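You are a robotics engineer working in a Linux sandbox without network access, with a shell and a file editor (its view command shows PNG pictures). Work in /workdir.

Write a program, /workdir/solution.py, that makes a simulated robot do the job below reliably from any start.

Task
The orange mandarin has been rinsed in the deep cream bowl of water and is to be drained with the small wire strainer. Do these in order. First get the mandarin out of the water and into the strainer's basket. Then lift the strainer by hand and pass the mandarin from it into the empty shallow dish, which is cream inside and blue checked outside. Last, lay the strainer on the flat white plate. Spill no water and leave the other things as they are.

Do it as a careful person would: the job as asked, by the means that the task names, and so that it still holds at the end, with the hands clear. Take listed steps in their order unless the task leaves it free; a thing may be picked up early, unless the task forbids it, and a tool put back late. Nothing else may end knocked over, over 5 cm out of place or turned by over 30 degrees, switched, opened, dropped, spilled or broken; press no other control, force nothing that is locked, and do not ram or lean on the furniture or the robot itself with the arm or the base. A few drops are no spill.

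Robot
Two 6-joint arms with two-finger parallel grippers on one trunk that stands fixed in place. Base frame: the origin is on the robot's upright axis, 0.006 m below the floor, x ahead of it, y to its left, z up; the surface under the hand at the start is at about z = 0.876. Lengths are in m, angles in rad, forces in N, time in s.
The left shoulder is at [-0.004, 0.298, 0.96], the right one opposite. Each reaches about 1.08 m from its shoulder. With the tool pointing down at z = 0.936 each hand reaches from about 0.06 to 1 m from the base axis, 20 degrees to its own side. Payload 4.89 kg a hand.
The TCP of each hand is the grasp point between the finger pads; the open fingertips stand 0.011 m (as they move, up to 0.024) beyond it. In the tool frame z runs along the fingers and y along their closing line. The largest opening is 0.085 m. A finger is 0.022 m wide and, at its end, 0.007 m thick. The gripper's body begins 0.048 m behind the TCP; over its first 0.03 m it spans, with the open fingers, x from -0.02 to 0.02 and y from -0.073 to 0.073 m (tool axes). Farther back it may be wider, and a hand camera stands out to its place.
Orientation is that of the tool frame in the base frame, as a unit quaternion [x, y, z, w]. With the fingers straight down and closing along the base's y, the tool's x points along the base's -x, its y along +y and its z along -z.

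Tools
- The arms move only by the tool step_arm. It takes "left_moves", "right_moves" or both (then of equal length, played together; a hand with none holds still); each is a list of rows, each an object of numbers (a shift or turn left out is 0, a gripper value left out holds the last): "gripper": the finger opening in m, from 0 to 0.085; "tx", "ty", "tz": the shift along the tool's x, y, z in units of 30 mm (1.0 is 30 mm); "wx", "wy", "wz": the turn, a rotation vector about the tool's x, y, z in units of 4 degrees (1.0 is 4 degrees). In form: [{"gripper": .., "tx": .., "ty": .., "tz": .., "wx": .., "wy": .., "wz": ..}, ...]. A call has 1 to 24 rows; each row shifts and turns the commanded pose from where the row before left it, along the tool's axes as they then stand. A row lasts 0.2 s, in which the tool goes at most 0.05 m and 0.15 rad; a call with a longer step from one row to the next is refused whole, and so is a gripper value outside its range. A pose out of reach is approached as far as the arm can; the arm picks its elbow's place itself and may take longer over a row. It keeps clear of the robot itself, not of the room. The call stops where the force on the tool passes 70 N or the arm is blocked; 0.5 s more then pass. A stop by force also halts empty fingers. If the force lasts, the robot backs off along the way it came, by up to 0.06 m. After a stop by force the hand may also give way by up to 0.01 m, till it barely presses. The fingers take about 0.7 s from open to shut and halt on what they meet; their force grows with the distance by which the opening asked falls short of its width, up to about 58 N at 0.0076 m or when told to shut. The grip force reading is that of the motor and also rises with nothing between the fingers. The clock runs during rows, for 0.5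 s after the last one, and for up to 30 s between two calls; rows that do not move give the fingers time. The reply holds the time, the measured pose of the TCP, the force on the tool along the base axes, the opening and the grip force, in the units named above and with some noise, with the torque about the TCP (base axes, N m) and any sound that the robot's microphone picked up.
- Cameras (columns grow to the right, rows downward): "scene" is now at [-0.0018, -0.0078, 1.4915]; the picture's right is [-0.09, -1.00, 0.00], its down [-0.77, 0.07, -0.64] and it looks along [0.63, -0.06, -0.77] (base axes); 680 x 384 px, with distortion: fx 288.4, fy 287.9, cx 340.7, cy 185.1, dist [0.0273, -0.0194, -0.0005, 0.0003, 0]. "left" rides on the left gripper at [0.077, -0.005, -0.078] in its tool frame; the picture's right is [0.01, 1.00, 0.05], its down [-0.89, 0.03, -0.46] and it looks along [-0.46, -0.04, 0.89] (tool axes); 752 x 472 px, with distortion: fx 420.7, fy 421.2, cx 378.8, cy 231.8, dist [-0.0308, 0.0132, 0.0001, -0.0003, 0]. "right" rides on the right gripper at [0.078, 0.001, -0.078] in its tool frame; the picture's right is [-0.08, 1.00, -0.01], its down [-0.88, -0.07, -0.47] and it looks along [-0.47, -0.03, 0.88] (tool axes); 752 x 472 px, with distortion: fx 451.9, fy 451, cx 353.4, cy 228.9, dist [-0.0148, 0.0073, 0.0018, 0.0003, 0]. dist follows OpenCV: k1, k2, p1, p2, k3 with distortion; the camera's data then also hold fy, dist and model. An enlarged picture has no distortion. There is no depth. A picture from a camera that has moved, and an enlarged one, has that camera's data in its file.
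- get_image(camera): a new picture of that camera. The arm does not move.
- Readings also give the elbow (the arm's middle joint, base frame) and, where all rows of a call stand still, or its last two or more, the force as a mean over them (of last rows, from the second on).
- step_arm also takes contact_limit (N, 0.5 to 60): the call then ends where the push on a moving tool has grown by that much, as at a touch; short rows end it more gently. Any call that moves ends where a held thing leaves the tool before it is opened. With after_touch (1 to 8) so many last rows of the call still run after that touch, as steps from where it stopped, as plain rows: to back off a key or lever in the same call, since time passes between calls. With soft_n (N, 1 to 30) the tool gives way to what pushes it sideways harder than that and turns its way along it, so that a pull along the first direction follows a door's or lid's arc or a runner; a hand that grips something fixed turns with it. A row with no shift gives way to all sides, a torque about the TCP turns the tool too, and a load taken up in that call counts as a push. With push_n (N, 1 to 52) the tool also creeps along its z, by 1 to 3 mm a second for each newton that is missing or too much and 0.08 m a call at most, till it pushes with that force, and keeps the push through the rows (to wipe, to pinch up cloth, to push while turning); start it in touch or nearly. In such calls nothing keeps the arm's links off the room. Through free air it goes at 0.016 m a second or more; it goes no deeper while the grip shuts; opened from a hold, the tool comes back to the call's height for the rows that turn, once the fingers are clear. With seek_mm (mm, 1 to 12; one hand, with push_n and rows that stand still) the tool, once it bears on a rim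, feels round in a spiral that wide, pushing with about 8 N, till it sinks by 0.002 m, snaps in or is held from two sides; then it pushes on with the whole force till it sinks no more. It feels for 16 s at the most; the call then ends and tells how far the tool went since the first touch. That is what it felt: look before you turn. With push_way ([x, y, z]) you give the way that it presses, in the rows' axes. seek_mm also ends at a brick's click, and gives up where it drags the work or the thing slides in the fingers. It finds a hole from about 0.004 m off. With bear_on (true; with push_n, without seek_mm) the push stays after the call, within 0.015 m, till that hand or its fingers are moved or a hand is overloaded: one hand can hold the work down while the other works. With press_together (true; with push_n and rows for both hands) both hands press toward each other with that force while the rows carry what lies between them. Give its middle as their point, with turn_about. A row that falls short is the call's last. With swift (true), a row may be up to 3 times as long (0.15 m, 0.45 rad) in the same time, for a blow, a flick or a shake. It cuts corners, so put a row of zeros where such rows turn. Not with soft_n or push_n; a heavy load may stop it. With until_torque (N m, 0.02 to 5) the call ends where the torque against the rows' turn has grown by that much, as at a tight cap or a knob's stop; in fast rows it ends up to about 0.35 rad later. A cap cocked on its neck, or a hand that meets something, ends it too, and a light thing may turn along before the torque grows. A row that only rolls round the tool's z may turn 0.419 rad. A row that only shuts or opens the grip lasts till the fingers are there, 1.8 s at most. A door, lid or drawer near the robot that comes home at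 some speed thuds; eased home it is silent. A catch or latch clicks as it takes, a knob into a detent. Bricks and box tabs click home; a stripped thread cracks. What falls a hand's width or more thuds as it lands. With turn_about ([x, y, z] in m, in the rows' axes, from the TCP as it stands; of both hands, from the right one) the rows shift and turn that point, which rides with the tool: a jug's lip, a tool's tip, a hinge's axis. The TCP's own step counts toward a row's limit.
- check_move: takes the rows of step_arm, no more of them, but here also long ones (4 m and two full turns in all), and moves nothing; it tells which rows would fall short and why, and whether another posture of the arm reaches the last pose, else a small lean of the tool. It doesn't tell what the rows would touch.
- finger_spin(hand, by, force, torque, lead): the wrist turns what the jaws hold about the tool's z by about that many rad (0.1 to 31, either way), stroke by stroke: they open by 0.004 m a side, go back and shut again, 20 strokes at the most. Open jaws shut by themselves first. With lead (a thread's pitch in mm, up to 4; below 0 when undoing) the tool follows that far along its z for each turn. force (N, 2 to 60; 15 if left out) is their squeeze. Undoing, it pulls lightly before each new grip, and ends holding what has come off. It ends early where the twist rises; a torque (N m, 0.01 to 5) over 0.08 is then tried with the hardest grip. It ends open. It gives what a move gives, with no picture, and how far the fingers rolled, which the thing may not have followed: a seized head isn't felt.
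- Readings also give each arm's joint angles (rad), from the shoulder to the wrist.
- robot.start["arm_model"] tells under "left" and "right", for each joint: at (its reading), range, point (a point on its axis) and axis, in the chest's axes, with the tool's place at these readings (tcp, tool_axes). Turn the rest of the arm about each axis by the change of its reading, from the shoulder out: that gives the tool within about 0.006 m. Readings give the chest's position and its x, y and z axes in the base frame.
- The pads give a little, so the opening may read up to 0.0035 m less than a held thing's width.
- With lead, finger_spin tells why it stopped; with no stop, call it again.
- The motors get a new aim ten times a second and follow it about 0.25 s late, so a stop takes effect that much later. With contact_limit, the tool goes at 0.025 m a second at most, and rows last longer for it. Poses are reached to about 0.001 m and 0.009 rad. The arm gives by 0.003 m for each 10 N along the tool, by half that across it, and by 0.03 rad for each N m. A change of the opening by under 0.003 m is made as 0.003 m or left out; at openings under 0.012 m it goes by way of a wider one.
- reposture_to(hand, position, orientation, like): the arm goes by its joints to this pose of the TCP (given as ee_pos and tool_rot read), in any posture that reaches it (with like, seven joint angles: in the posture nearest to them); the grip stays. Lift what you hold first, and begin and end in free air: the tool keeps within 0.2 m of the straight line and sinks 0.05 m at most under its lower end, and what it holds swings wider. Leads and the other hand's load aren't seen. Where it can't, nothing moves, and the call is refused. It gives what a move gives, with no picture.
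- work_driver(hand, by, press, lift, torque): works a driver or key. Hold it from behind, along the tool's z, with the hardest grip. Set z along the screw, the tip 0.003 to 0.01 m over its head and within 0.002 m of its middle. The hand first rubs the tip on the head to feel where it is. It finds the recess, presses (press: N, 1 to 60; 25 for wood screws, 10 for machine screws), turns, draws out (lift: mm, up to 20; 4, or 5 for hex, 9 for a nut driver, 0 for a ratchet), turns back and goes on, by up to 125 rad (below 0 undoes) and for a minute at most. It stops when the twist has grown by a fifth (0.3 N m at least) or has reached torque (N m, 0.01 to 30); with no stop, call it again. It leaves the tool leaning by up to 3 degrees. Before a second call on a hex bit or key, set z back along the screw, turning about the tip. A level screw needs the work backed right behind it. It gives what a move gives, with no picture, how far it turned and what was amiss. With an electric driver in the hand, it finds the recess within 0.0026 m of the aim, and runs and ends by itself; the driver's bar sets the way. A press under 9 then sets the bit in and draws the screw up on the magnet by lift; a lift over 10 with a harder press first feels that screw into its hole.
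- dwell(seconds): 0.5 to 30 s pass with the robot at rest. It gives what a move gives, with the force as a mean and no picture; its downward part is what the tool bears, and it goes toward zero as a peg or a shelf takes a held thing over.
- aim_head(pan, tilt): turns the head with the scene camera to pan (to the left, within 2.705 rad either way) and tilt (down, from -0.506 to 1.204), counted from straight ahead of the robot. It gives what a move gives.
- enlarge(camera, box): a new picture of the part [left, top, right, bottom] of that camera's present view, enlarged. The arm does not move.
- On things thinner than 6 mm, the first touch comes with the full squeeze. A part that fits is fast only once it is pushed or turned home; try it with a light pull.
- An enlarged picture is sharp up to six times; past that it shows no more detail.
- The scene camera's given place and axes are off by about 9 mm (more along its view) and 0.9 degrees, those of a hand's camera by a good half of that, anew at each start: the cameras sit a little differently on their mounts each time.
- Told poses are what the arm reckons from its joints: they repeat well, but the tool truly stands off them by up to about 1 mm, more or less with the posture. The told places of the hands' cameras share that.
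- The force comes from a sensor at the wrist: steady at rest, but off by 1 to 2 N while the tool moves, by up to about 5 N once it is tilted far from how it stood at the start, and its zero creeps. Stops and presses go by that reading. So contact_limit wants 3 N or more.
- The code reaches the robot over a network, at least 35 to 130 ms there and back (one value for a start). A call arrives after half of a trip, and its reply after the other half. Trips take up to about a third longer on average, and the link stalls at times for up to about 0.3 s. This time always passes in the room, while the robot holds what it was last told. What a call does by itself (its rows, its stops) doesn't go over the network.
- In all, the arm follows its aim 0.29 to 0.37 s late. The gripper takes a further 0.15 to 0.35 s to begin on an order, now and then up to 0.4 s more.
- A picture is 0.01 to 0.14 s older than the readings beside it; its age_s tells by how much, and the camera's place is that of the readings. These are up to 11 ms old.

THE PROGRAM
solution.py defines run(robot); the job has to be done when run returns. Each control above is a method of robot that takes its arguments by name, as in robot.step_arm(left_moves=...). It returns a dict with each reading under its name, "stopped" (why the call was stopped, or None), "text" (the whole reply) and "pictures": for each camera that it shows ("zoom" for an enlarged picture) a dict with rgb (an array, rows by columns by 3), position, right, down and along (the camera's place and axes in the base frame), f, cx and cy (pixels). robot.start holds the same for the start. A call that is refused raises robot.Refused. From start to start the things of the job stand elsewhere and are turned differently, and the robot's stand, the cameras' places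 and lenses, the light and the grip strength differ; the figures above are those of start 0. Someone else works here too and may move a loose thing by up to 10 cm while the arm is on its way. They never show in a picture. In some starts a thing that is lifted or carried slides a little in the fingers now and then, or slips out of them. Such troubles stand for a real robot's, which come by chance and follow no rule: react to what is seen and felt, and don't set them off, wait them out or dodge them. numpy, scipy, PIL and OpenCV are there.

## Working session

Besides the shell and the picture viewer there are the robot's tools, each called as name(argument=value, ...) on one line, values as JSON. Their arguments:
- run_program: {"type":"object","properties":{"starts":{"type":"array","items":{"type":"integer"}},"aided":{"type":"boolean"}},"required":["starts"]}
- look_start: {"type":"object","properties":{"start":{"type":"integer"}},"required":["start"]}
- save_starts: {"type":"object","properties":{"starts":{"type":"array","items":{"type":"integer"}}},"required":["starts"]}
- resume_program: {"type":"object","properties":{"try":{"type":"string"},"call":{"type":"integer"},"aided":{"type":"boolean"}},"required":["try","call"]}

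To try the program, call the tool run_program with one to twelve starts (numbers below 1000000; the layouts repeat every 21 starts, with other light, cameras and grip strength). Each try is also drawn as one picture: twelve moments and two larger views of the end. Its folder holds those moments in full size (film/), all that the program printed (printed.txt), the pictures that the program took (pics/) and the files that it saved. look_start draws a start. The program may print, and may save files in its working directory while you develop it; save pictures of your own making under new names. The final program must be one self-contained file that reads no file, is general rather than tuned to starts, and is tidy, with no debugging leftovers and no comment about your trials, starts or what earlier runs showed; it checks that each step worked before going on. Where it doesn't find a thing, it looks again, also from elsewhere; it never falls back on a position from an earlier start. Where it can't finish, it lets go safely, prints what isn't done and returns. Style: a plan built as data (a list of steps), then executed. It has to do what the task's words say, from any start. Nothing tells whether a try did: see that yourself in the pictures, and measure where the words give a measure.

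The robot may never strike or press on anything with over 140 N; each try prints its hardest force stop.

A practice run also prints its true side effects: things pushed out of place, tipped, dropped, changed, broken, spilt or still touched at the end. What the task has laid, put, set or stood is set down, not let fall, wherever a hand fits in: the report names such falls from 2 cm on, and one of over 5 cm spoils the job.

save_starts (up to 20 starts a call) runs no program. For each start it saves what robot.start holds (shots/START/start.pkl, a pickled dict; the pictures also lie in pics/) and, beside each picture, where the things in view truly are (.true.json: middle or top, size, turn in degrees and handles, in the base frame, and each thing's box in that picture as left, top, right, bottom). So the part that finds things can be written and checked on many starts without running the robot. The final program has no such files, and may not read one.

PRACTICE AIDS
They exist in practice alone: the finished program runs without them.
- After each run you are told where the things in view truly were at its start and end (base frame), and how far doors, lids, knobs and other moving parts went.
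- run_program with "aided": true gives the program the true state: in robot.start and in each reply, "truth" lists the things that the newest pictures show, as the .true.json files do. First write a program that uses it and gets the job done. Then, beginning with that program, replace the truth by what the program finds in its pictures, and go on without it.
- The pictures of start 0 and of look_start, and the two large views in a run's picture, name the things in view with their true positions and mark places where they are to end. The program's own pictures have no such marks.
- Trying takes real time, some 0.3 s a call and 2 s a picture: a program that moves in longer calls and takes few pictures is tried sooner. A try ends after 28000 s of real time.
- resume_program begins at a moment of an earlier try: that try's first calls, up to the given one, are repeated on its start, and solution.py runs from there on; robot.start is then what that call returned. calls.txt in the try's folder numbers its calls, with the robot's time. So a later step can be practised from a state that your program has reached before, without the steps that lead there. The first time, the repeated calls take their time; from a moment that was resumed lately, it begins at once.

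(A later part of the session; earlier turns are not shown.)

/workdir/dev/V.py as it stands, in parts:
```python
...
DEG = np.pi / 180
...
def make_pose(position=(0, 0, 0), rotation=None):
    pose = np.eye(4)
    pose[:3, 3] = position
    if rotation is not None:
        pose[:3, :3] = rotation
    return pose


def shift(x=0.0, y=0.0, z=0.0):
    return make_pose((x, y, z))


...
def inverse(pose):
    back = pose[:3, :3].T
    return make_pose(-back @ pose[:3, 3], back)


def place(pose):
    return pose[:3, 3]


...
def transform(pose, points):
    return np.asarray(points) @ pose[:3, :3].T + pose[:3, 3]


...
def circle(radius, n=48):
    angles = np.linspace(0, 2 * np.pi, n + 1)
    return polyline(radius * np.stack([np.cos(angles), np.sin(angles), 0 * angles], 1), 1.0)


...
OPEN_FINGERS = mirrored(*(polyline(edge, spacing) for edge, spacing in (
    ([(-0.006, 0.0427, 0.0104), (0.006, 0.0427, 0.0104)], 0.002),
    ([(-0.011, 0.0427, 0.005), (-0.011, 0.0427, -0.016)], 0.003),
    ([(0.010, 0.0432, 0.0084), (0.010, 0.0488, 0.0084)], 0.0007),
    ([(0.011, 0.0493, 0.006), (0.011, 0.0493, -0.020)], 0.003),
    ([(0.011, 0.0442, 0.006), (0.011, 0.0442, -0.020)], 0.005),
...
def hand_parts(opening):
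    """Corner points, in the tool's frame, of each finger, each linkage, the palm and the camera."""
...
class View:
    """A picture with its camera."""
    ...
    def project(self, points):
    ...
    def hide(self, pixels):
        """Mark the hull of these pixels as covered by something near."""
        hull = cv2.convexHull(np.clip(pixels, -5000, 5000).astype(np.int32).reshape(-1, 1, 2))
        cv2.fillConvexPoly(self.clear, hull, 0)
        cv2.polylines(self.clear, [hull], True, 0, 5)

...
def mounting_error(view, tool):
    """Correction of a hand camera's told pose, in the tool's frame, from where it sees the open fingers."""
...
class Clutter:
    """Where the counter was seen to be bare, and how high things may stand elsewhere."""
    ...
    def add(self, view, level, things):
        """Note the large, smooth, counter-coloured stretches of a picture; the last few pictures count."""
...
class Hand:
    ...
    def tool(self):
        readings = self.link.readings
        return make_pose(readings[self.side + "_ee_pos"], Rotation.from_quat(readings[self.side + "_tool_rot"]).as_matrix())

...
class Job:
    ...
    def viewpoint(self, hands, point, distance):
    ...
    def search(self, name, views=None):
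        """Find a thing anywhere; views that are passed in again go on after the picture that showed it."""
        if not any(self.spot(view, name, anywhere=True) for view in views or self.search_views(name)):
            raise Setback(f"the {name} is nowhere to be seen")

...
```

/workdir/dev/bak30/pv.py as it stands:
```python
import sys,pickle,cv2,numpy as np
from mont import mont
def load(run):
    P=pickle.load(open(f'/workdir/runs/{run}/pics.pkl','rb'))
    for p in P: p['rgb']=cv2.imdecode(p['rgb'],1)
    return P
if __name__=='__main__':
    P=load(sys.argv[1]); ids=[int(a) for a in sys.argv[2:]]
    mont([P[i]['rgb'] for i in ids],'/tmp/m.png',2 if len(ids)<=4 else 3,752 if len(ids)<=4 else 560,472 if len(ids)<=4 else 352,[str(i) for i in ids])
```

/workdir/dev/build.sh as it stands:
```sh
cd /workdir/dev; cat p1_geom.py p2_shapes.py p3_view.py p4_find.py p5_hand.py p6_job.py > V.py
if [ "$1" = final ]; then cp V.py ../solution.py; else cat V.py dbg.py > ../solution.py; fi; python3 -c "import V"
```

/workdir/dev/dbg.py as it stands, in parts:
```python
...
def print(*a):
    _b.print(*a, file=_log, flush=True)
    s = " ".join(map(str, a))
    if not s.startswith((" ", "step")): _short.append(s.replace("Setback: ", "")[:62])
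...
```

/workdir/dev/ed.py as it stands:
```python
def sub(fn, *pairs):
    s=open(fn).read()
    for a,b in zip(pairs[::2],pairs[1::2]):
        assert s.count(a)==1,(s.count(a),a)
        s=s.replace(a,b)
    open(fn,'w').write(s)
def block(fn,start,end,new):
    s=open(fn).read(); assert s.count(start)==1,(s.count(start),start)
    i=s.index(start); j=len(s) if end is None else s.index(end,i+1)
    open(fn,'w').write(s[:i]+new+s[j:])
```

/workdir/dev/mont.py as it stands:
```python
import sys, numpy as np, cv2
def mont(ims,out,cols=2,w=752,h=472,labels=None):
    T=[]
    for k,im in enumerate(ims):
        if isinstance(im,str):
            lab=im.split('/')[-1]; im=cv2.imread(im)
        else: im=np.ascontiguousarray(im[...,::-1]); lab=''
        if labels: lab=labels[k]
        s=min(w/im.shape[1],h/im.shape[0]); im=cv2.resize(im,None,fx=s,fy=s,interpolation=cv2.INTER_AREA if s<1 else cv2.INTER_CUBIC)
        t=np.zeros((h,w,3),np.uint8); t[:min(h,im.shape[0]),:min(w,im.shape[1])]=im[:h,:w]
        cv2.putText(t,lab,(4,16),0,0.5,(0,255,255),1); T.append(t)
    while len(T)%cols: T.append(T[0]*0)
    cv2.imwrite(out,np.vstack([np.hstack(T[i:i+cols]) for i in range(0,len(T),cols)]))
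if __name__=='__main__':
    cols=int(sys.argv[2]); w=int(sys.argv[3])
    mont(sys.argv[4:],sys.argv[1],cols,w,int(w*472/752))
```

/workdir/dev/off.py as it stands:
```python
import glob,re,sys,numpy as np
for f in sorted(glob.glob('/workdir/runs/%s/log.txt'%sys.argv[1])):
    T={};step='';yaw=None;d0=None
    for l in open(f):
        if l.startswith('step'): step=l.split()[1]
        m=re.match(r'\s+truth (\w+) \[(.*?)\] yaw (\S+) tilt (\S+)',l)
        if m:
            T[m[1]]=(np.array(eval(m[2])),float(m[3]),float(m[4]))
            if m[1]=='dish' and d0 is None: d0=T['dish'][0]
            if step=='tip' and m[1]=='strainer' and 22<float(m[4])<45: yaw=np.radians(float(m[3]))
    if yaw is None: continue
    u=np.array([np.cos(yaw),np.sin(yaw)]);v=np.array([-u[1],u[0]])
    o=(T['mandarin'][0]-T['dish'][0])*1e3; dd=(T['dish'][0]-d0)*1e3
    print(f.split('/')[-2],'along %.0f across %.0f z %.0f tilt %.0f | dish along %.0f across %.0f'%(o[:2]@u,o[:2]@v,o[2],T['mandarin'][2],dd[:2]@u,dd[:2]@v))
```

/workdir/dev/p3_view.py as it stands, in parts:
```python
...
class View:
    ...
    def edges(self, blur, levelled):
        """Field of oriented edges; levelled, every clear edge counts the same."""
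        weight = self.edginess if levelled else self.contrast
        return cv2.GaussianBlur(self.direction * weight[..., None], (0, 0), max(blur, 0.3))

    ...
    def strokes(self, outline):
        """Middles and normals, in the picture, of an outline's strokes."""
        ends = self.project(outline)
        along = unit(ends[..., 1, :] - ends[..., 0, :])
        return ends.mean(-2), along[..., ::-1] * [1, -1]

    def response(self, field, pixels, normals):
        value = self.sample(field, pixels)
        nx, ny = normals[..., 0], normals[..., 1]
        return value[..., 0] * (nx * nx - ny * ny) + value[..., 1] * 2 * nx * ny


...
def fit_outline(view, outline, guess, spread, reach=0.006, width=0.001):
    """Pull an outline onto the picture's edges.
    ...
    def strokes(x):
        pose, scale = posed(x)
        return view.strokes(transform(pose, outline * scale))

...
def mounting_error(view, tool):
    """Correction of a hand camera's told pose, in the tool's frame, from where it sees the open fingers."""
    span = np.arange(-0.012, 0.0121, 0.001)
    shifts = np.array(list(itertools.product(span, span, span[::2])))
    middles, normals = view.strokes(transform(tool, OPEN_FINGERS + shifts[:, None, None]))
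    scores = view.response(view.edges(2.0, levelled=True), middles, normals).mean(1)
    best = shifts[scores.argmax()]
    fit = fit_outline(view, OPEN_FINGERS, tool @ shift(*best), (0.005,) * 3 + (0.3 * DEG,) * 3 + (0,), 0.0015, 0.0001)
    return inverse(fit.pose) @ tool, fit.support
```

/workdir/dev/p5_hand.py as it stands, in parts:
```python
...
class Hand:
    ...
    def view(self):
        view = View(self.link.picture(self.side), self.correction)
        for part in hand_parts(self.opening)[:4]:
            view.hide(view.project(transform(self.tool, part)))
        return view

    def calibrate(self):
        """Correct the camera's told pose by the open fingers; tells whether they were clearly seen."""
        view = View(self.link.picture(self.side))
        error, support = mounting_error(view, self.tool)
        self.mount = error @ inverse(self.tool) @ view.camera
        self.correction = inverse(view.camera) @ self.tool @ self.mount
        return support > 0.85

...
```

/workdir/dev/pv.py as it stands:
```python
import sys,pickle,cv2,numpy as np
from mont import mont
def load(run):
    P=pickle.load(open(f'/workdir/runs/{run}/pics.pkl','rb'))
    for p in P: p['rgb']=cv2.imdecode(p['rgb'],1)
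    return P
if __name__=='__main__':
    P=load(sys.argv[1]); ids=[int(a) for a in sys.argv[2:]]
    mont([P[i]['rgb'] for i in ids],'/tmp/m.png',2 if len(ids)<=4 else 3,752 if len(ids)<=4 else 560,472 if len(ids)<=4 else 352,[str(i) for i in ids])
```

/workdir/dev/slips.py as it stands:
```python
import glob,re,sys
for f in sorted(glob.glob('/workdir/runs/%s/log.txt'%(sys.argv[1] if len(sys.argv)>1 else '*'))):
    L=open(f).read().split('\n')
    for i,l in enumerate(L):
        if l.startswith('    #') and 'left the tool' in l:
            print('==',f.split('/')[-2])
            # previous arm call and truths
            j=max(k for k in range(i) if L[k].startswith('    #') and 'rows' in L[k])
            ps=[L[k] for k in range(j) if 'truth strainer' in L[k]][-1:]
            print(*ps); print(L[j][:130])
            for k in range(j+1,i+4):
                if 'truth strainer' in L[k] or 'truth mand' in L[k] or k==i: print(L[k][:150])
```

```bash
cd /workdir; python3 dev/off.py '031_*'; grep -H "carry" runs/031_*/log.txt | cut -c10-220; python3 dev/slips.py '031*'; head -30 runs/031_start1013/log.txt | cut -c1-140
```

```text
031_start1003 along 12 across -2 z 12 tilt 177 | dish along 0 across 0
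031_start1005 along 6 across 8 z 12 tilt 177 | dish along 2 across 2
031_start1013 along 14 across -8 z 12 tilt 177 | dish along -0 across -2
031_start1014 along 34 across -5 z 19 tilt 134 | dish along 0 across 0
031_start1018 along 22 across 6 z 12 tilt 173 | dish along 0 across 0
031_start1020 along 25 across -13 z 14 tilt 163 | dish along -3 across -1
start1003/log.txt:  carry mandarin low 9 9 9 7 7 7 7 7 7 7 7 7 7 7 7 7 7 7 7 7 7 [(18, 'cereal bowl'), (47, 'checked dish'), (104, 'enamel mug')]
start1003/log.txt:  carry strainer low 5 5 6 5 5 5 10 10 9 9 8 [(20, 'enamel mug'), (27, 'checked dish'), (68, 'enamel mug')]
start1003/log.txt:  carry mandarin low 6 6 6 6 6 6 6 6 6 6 6 [(8, 'enamel mug'), (47, 'checked dish'), (81, 'milk pan')]
start1003/log.txt:  carry strainer low 11 12 12 11 11 10 10 10 9 9 6 [(27, 'checked dish'), (28, 'enamel mug'), (37, 'enamel mug')]
start1003/log.txt:  carry strainer low 8 9 9 9 10 10 10 10 11 11 11 [(63, 'enamel mug'), (66, 'checked dish'), (74, 'cereal bowl')]
start1003/log.txt:  carry strainer low 5 5 12 12 12 12 12 12 12 12 12 [(7, 'enamel mug'), (31, 'enamel mug'), (38, 'enamel mug')]
start1003/log.txt:  carry strainer low 11 11 11 11 11 12 12 12 12 12 12 [(69, 'sugar bowl lid'), (83, 'sugar bowl'), (93, 'side plate')]
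start1005/log.txt:  carry mandarin low 9 9 9 9 7 7 7 7 7 7 7 [(19, 'cereal bowl'), (44, 'checked dish'), (132, 'enamel mug')]
start1005/log.txt:  carry strainer low 5 5 5 5 5 5 5 5 9 9 8 [(24, 'checked dish'), (32, 'enamel mug'), (45, 'enamel mug')]
start1005/log.txt:  carry strainer low 6 [(20, 'enamel mug'), (28, 'checked dish'), (88, 'cereal bowl')]
start1005/log.txt:  carry strainer low 9 9 9 9 10 10 10 10 11 11 11 [(44, 'enamel mug'), (56, 'enamel mug'), (74, 'checked dish')]
start1005/log.txt:  carry strainer low 5 5 5 12 12 12 12 12 12 12 12 [(24, 'checked dish'), (39, 'enamel mug'), (64, 'enamel mug')]
start1005/log.txt:  carry strainer low 12 [(95, 'sugar bowl lid'), (98, 'side plate'), (105, 'sugar bowl')]
start1013/log.txt:  carry mandarin low 9 9 9 9 7 7 7 7 7 7 7 [(18, 'cereal bowl'), (43, 'checked dish'), (52, 'enamel mug')]
start1013/log.txt:  carry strainer low 8 10 10 10 10 10 10 9 9 10 10 [(28, 'checked dish'), (42, 'cereal bowl'), (46, 'enamel mug')]
start1013/log.txt:  carry strainer low 8 9 11 12 11 12 12 12 11 11 12 [(32, 'enamel mug'), (36, 'enamel mug'), (74, 'checked dish')]
start1014/log.txt:  carry mandarin low 9 9 9 9 7 7 7 7 7 7 7 [(19, 'cereal bowl'), (33, 'enamel mug'), (46, 'checked dish')]
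start1014/log.txt:  carry strainer low 5 5 5 5 5 5 5 5 5 5 6 [(22, 'checked dish'), (54, 'milk pan'), (113, 'enamel mug')]
start1014/log.txt:  carry strainer low 8 8 8 9 9 11 12 12 12 11 12 [(42, 'cereal bowl'), (48, 'enamel mug'), (55, 'checked dish')]
start1014/log.txt:  carry strainer low 12 [(98, 'side plate'), (103, 'still water bottle'), (113, 'lid')]
start1018/log.txt:  carry mandarin low 9 9 9 9 8 8 8 8 8 8 8 [(18, 'cereal bowl'), (60, 'checked dish'), (75, 'enamel mug')]
start1018/log.txt:  carry strainer low 5 5 5 5 5 5 5 5 5 5 11 [(20, 'checked dish'), (39, 'cereal bowl'), (57, 'enamel mug')]
start1018/log.txt:  carry strainer low 6 [(27, 'checked dish'), (58, 'cereal bowl'), (193, 'enamel mug')]
start1018/log.txt:  carry strainer low 8 8 9 9 9 10 10 12 12 12 12 [(35, 'enamel mug'), (52, 'checked dish'), (65, 'enamel mug')]
start1018/log.txt:  carry strainer low 12 12 12 12 12 12 12 12 12 12 12 [(36, 'still water bottle'), (52, 'lid'), (71, 'washing-up liquid bottle')]
start1020/log.txt:  carry mandarin low 9 9 9 9 9 10 8 7 7 7 7 7 7 7 7 7 7 7 7 7 7 [(18, 'cereal bowl'), (47, 'checked dish'), (83, 'enamel mug')]
start1020/log.txt:  carry strainer low 5 5 6 6 5 5 5 5 5 6 6 [(22, 'checked dish'), (24, 'enamel mug'), (27, 'enamel mug')]
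start1020/log.txt:  carry strainer low 6 6 6 6 6 6 6 6 6 6 6 [(24, 'enamel mug'), (28, 'checked dish'), (41, 'enamel mug')]
start1020/log.txt:  carry strainer low 8 8 8 8 8 9 9 10 11 11 12 11 11 11 11 12 11 11 11 11 11 [(45, 'cereal bowl'), (70, 'checked dish'), (95, 'enamel mug')]
start1020/log.txt:  carry strainer low 5 5 5 5 6 7 8 9 10 11 12 [(56, 'side plate'), (75, 'kitchen timer'), (81, 'cereal bowl')]
start1020/log.txt:  carry strainer low 12 [(97, 'side plate'), (126, 'kitchen timer'), (137, 'dish brush')]
== 031_start1003
      truth strainer [0.565, -0.206, 0.913] yaw 127.0 tilt 3
    #61 t98 right rows 6 [0.584, -0.2311, 0.9228] w 0.018 18.0 F [-0.6, 1.2, -1.7] q6 0.785 
      truth mandarin [0.539, -0.122, 0.908] yaw -90.0 tilt 24
      truth strainer [0.579, -0.095, 0.934] yaw -161.0 tilt 62
    #63 t102 right rows 24 [0.6054, -0.0707, 1.0054] w 0.0 14.6 F [-0.9, -0.1, 1.0] q6 0.117 stopped in row 18 (right hand): the held thing left the t
      truth mandarin [0.535, -0.13, 0.887] yaw -75.0 tilt 0
      truth strainer [0.657, -0.105, 0.887] yaw 164.0 tilt 1
      truth mandarin [0.457, 0.228, 0.906] yaw -90.0 tilt 0
      truth strainer [0.455, -0.231, 0.898] yaw 153.0 tilt 0
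      truth dish [0.43, 0.038, 0.89] yaw -72.0 tilt 0
      truth plate [0.786, 0.272, 0.885] yaw -80.0 tilt 0
      truth bowl [0.457, 0.229, 0.909] yaw -90.0 tilt 0
    #1 pic 0 left
    #2 pic 1 right
step: get ready
    #4 t2 left rows 1 [0.4523, 0.1406, 1.2283] w 0.0852 0.1 F [-0.2, -0.1, -0.1] q6 0.335 
    #5 t6 left rows 12 [0.3798, 0.4797, 1.2003] w 0.0852 0.0 F [0.6, -0.5, -0.2] q6 -0.613 
    #6 pic 2 left
    #7 t7 right rows 1 [0.5117, -0.2295, 1.1615] w 0.0852 0.0 F [-0.1, 0.1, 0.2] q6 0.124 
    #8 t10 right rows 13 [0.3599, -0.6202, 1.2002] w 0.0852 0.1 F [-0.5, 0.5, -0.4] q6 -0.969 
    #9 pic 3 right
    #10 t12 right rows 5 [0.3802, -0.5269, 1.1701] w 0.0852 0.1 F [0.0, 0.2, -0.3] q6 -0.73 
    #11 pic 4 right
    #12 t15 right rows 5 [0.3994, -0.4478, 1.1402] w 0.0852 0.2 F [0.4, 0.4, -0.4] q6 -0.485 
    #13 pic 5 right
    #14 t17 right rows 5 [0.4196, -0.3811, 1.1103] w 0.0852 0.0 F [-0.6, 0.0, -0.3] q6 -0.271 
Setback: the right camera doesn't show the fingers clearly
step: get ready
    #16 t19 left rows 1 [0.3799, 0.4797, 1.2003] w 0.0852 0.0 F [0.9, -0.8, 0.1] q6 -0.611 
    #17 pic 6 left
    #18 t20 right rows 1 [0.4193, -0.3805, 1.1104] w 0.0852 0.0 F [-0.5, 0.0, -0.5] q6 -0.269 
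    #19 t23 right rows 9 [0.3606, -0.6209, 1.1996] w 0.0852 0.1 F [0.4, 0.9, -0.1] q6 -0.969 
    #20 pic 7 right
    #21 t25 right rows 5 [0.3806, -0.5274, 1.1697] w 0.0852 0.0 F [-0.5, 0.7, -0.1] q6 -0.73 
    #22 pic 8 right
    #23 t27 right rows 5 [0.3999, -0.4481, 1.1396] w 0.0852 0.1 F [-0.4, -0.2, 0.4] q6 -0.485 
    #24 pic 9 right
```

```bash
cd /workdir/dev; cat > cal.py <<'E'
import sys,glob,numpy as np
from V import *
from pv import load
for d in sorted(glob.glob('/workdir/runs/'+sys.argv[1])):
    P=load(d.split('/')[-1]); s=''
    for i,p in enumerate(P[2:],2):
        if p['cam']=='scene': break
        r=p['read'];c=p['cam']; tool=make_pose(r[c+'_ee_pos'],Rotation.from_quat(r[c+'_tool_rot']).as_matrix())
        e,sup=mounting_error(View(p),tool); s+=' %d%s %.2f'%(i,c[0],sup)
        if len(sys.argv)>2: s+=str(np.round(place(e)*1e3,1))+'\n'
    print(d.split('/')[-1],s)
E
python3 cal.py '031_start1013' v; python3 cal.py '03[01]_*'; python3 cal.py '029_*'
```

```text
031_start1013  2l 0.90[-4.4  1.8  2.1]
 3r 0.58[  0.6  -5.  -12.7]
 4r 0.62[  0.7  -4.8 -12.7]
 5r 0.59[  0.7  -4.8 -13. ]
 6l 0.89[-4.4  2.   2.1]
 7r 0.62[  0.7  -1.3 -12.9]
 8r 0.61[  0.7  -4.9 -12.9]
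 9r 0.59[  0.6  -4.8 -12.9]
 10l 0.90[-4.4  2.   2.2]
 11r 0.61[  0.8  -1.7 -12.7]
 12r 0.61[  1.   -1.1 -12.6]
 13r 0.64[  0.7  -4.8 -13. ]
 14l 0.91[-4.4  2.   2.2]
 15r 0.64[  0.8  -1.3 -12.7]
 16r 0.60[  0.4  -5.1 -12.7]
 17r 0.61[  0.7  -5.1 -12.7]
 18l 0.90[-4.4  2.   2.1]
 19r 0.60[  0.7  -1.3 -12.8]
 20r 0.52[ -0.4  -5.2 -11.2]
 21r 0.53[ -0.3  -5.4 -11.1]
 22l 0.89[-4.4  2.   2.1]
 23r 0.62[  0.8  -1.3 -12.6]
 24r 0.62[  0.7  -4.9 -12.5]
 25r 0.62[  0.4  -4.9 -12.6]
 26l 0.89[-4.4  2.   2.1]
 27r 0.58[  0.8  -5.  -12.7]
 28r 1.00[  3.8  -3.1 -16.5]

030_start1008  2l 0.94 3r 1.00
030_start1009  2l 0.92 3r 0.98
030_start1010  2l 0.98 3r 0.93
030_start1011  2l 0.94 3r 0.96
030_start1012  2l 0.92 3r 0.91
030_start1013  2l 0.88 3r 0.62 4r 0.62 5r 1.00
030_start1014  2l 0.92 3r 0.96
030_start1015  2l 0.97 3r 0.97
030_start1016  2l 0.96 3r 0.96
030_start1017  2l 0.99 3r 0.97
030_start1018  2l 0.96 3r 0.99
030_start1019  2l 0.98 3r 0.99
031_start1003  2l 1.00 3r 0.97
031_start1005  2l 0.92 3r 1.00
031_start1013  2l 0.90 3r 0.58 4r 0.62 5r 0.59 6l 0.89 7r 0.62 8r 0.61 9r 0.59 10l 0.90 11r 0.61 12r 0.61 13r 0.64 14l 0.91 15r 0.64 16r 0.60 17r 0.61 18l 0.90 19r 0.60 20r 0.52 21r 0.53 22l 0.89 23r 0.62 24r 0.62 25r 0.62 26l 0.89 27r 0.58 28r 1.00
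031_start1014  2l 0.94 3r 0.96
031_start1018  2l 0.95 3r 1.00
031_start1020  2l 1.00 3r 0.96
029_start1001  2l 0.94 3r 0.96
029_start1002  2l 0.97 3r 0.98
029_start1003  2l 1.00 3r 0.97
029_start1004  2l 0.91 3r 0.96
029_start1005  2l 0.92 3r 1.00
029_start1006  2l 0.97 3r 0.99
029_start1007  2l 0.91 3r 0.99
029_start12  2l 0.96 3r 0.96
029_start16  2l 0.96 3r 0.95
029_start20  2l 0.97 3r 0.95
```

```bash
cd /workdir/dev; cat > /tmp/e.py <<'E'
import sys; sys.path.insert(0,'/workdir/dev')
from ed import *
block('p3_view.py','    span = np.arange(-0.012, 0.0121, 0.001)',None,'''    field, across = view.edges(2.0, levelled=True), np.arange(-0.016, 0.0161, 0.001)
    guesses = []
    for depth in np.arange(-0.03, 0.0301, 0.002):
        shifts = np.array(list(itertools.product(across, across, [depth]))) @ (inverse(tool) @ view.camera)[:3, :3].T
        scores = view.response(field, *view.strokes(transform(tool, OPEN_FINGERS + shifts[:, None, None]))).mean(1)
        guesses.append((scores.max(), tuple(shifts[scores.argmax()])))
    spread = (0.005,) * 3 + (0.3 * DEG,) * 3 + (0,)
    fits = [fit_outline(view, OPEN_FINGERS, tool @ shift(*guess), spread, 0.0015, 0.0001) for _, guess in sorted(guesses)[-3:]]
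    fit = max(fits, key=lambda fit: fit.support)
    return inverse(fit.pose) @ tool, fit.support


''')
sub('p5_hand.py','return support > 0.85','return support > 0.77')
E
python3 /tmp/e.py; bash build.sh; time python3 cal.py '031_start1013' v | head -12; python3 cal.py '030_*'
cat > mp.py <<'E'
import sys,pickle,cv2,numpy as np
from mont import mont
ims=[];lab=[]
for a in sys.argv[1:]:
    run,ids=a.split(':'); M=pickle.load(open(f'/workdir/runs/{run}/maps.pkl','rb'))
    for i in map(int,ids.split(',')):
        m=M[i];h=m['h']; im=np.zeros(h.shape+(3,),np.uint8); im[:]=(255-h.clip(0)*1800)[...,None]; im[h<0]=(120,160,255)
        im=cv2.resize(im[::-1,::-1],None,fx=3,fy=3,interpolation=0); H,W=im.shape[:2]
        px=lambda p:(int(W-(p[1]+.66)*600),int(H-(p[0]-.24)*600))
        for t in m['O']: cv2.circle(im,px(t['centre']),int(min(t['size'][:2])*300),(255,0,0),1)
        for P,l in zip(m['P'],m['low']):
            for p in P[P[:,2]<P[:,2].min()+.06]: cv2.circle(im,px(p),1,(0,160,0) if l<.075 else (255,140,0),-1)
        ims.append(im);lab.append(run+' %d'%i)
mont(ims,'/tmp/m.png',2,752,450,lab)
E
python3 mp.py 031_start1003:1,5 031_start1005:1 031_start1018:1,3 031_start1013:1
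```

```text
031_start1013  2l 0.91[-4.4  1.8  2.1]
 3r 0.97[  3.3  -3.3 -16.5]
 4r 1.00[  3.4  -2.9 -16.7]
 5r 1.00[  3.5  -2.9 -16.9]
 6l 0.89[-4.4  2.   2.1]
 7r 0.99[  3.4  -3.  -16.8]
 8r 0.99[  3.4  -3.1 -16.8]
 9r 1.00[  3.5  -3.  -16.9]
 10l 0.90[-4.4  2.   2.1]
 11r 0.97[  3.5  -3.4 -16.7]
 12r 1.00[  3.6  -2.8 -16.5]
 13r 1.00[  3.4  -3.1 -16.8]
030_start1008  2l 0.94 3r 1.00
030_start1009  2l 0.92 3r 0.98
030_start1010  2l 0.98 3r 0.93
030_start1011  2l 0.94 3r 0.96
030_start1012  2l 0.92 3r 0.91
030_start1013  2l 0.89 3r 0.97 4r 1.00 5r 1.00
030_start1014  2l 0.93 3r 0.96
030_start1015  2l 0.97 3r 0.97
030_start1016  2l 0.96 3r 0.96
030_start1017  2l 0.99 3r 0.97
030_start1018  2l 0.96 3r 0.99
030_start1019  2l 0.98 3r 0.99
real	0m30.050s
user	0m28.066s
sys	0m2.187s
```

View /tmp/m.png

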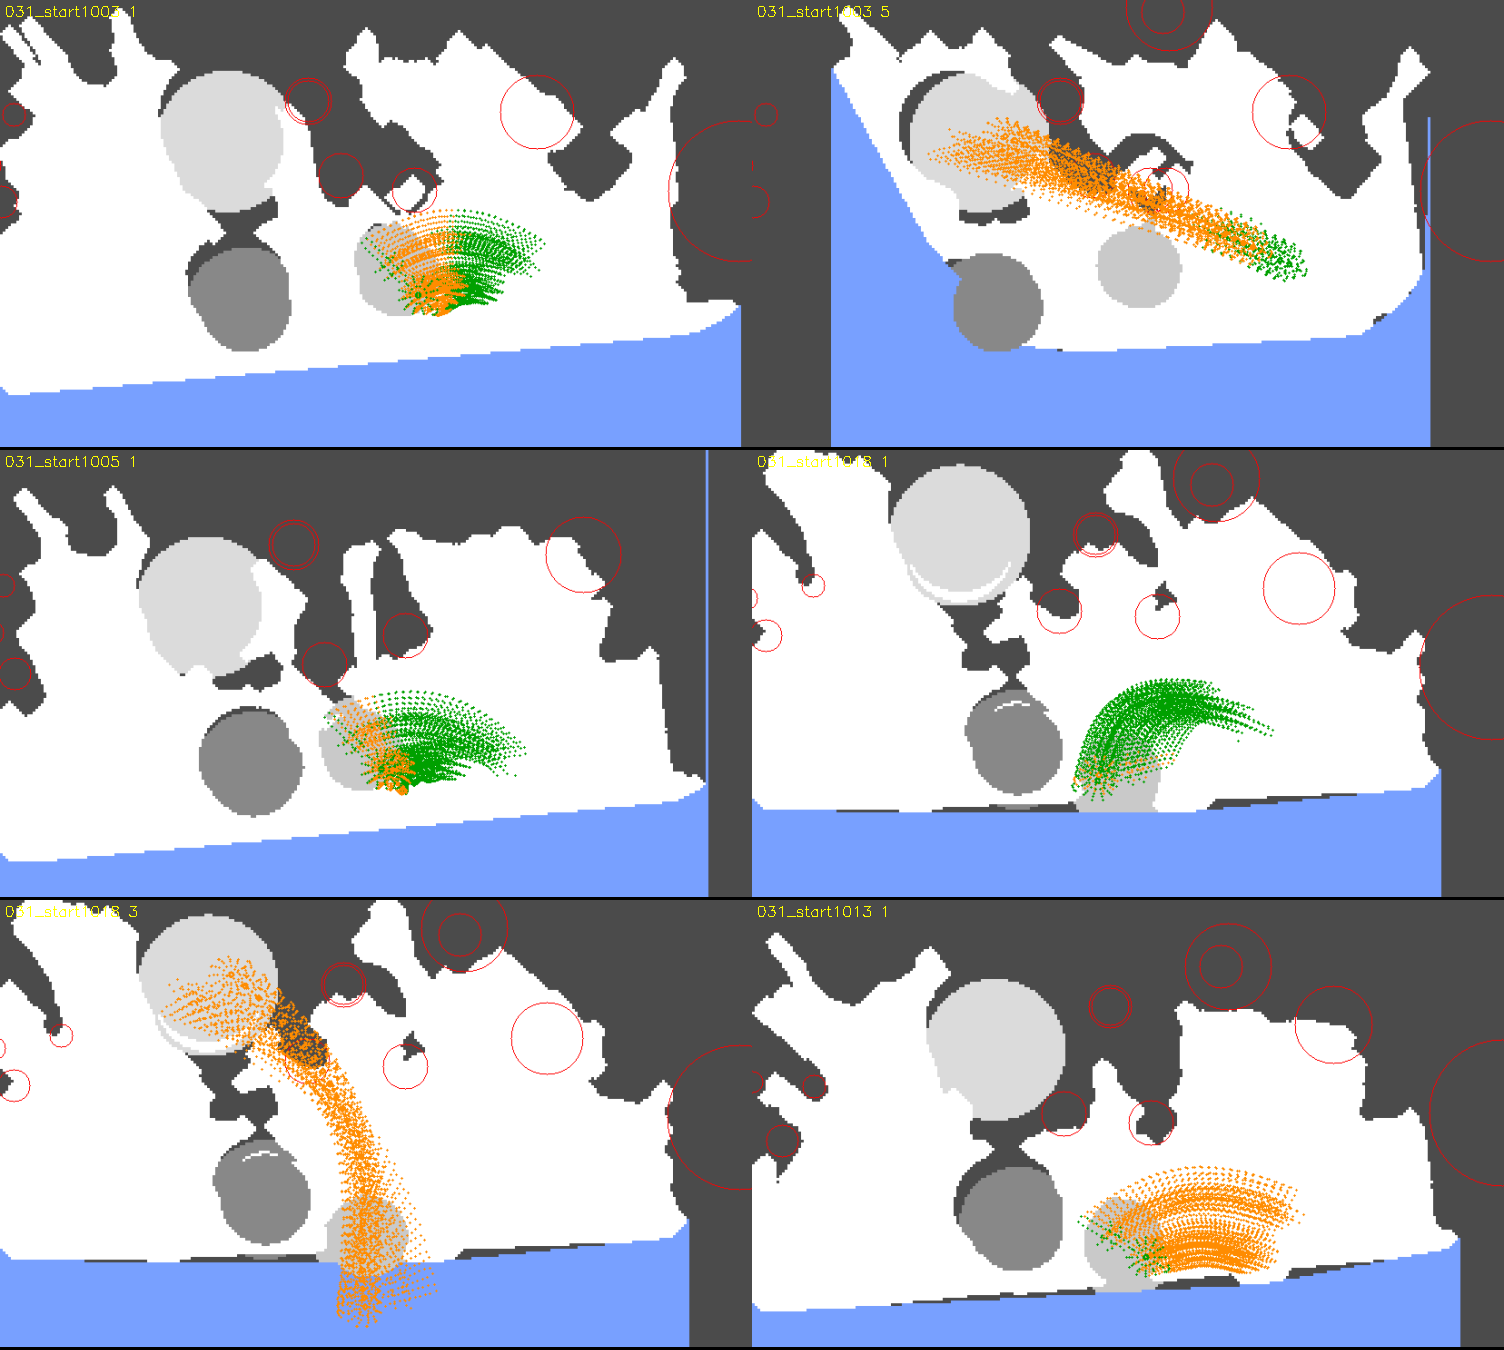

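```bash
cd /workdir/dev; cat > sh.py <<'E'
import sys,re,pickle,numpy as np
from V import *
from pv import load
from mont import mont
def views(run):
    P=load(run); corr={}
    for p in P[2:]:
        if p['cam']=='scene': break
        r=p['read'];c=p['cam']; tool=make_pose(r[c+'_ee_pos'],Rotation.from_quat(r[c+'_tool_rot']).as_matrix())
        v=View(p); e,s=mounting_error(v,tool); corr[c]=inverse(v.camera)@tool@e@inverse(tool)@v.camera
        if len(corr)==2: break
    return P,corr
def hv(P,corr,i):
    p=P[i];c=p['cam']; v=View(p,corr.get(c))
    if c!='scene':
        r=p['read'];tool=make_pose(r[c+'_ee_pos'],Rotation.from_quat(r[c+'_tool_rot']).as_matrix())
        for part in hand_parts(r[c+'_grip_width'])[:4]: v.hide(v.project(transform(tool,part)))
    return v
if __name__=='__main__':
  ims=[];lab=[]
  for run in sys.argv[1:]:
    P,corr=views(run); L=open(f'/workdir/runs/{run}/log.txt').read()
    ids=[int(re.search(r'pic (\d+) scene',L)[1])]+[int(x) for x in re.findall(r'choose the viewpoint.*?pic (\d+)',L,re.S)][:4]
    level=P[-1]['T']['plate']['centre'][2]-.01
    for i in [ids[k] for k in (0,2,len(ids)-1)]:
        v=hv(P,corr,i); C=Clutter(); C.add(v,level,{}); im=P[i]['rgb'].copy()
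        for q in v.project(C.cells[C.sheets[-1]]+level*Z): cv2.circle(im,(int(q[0]),int(q[1])),0 if P[i]['cam']=='scene' else 1,(0,255,0),-1)
        ims.append(im);lab.append(run+' %d'%i)
  mont(ims,'/tmp/m.png',3,560,352,lab)
E
python3 sh.py 031_start1018 031_start1003 031_start1013
```

```text
(no output)
```

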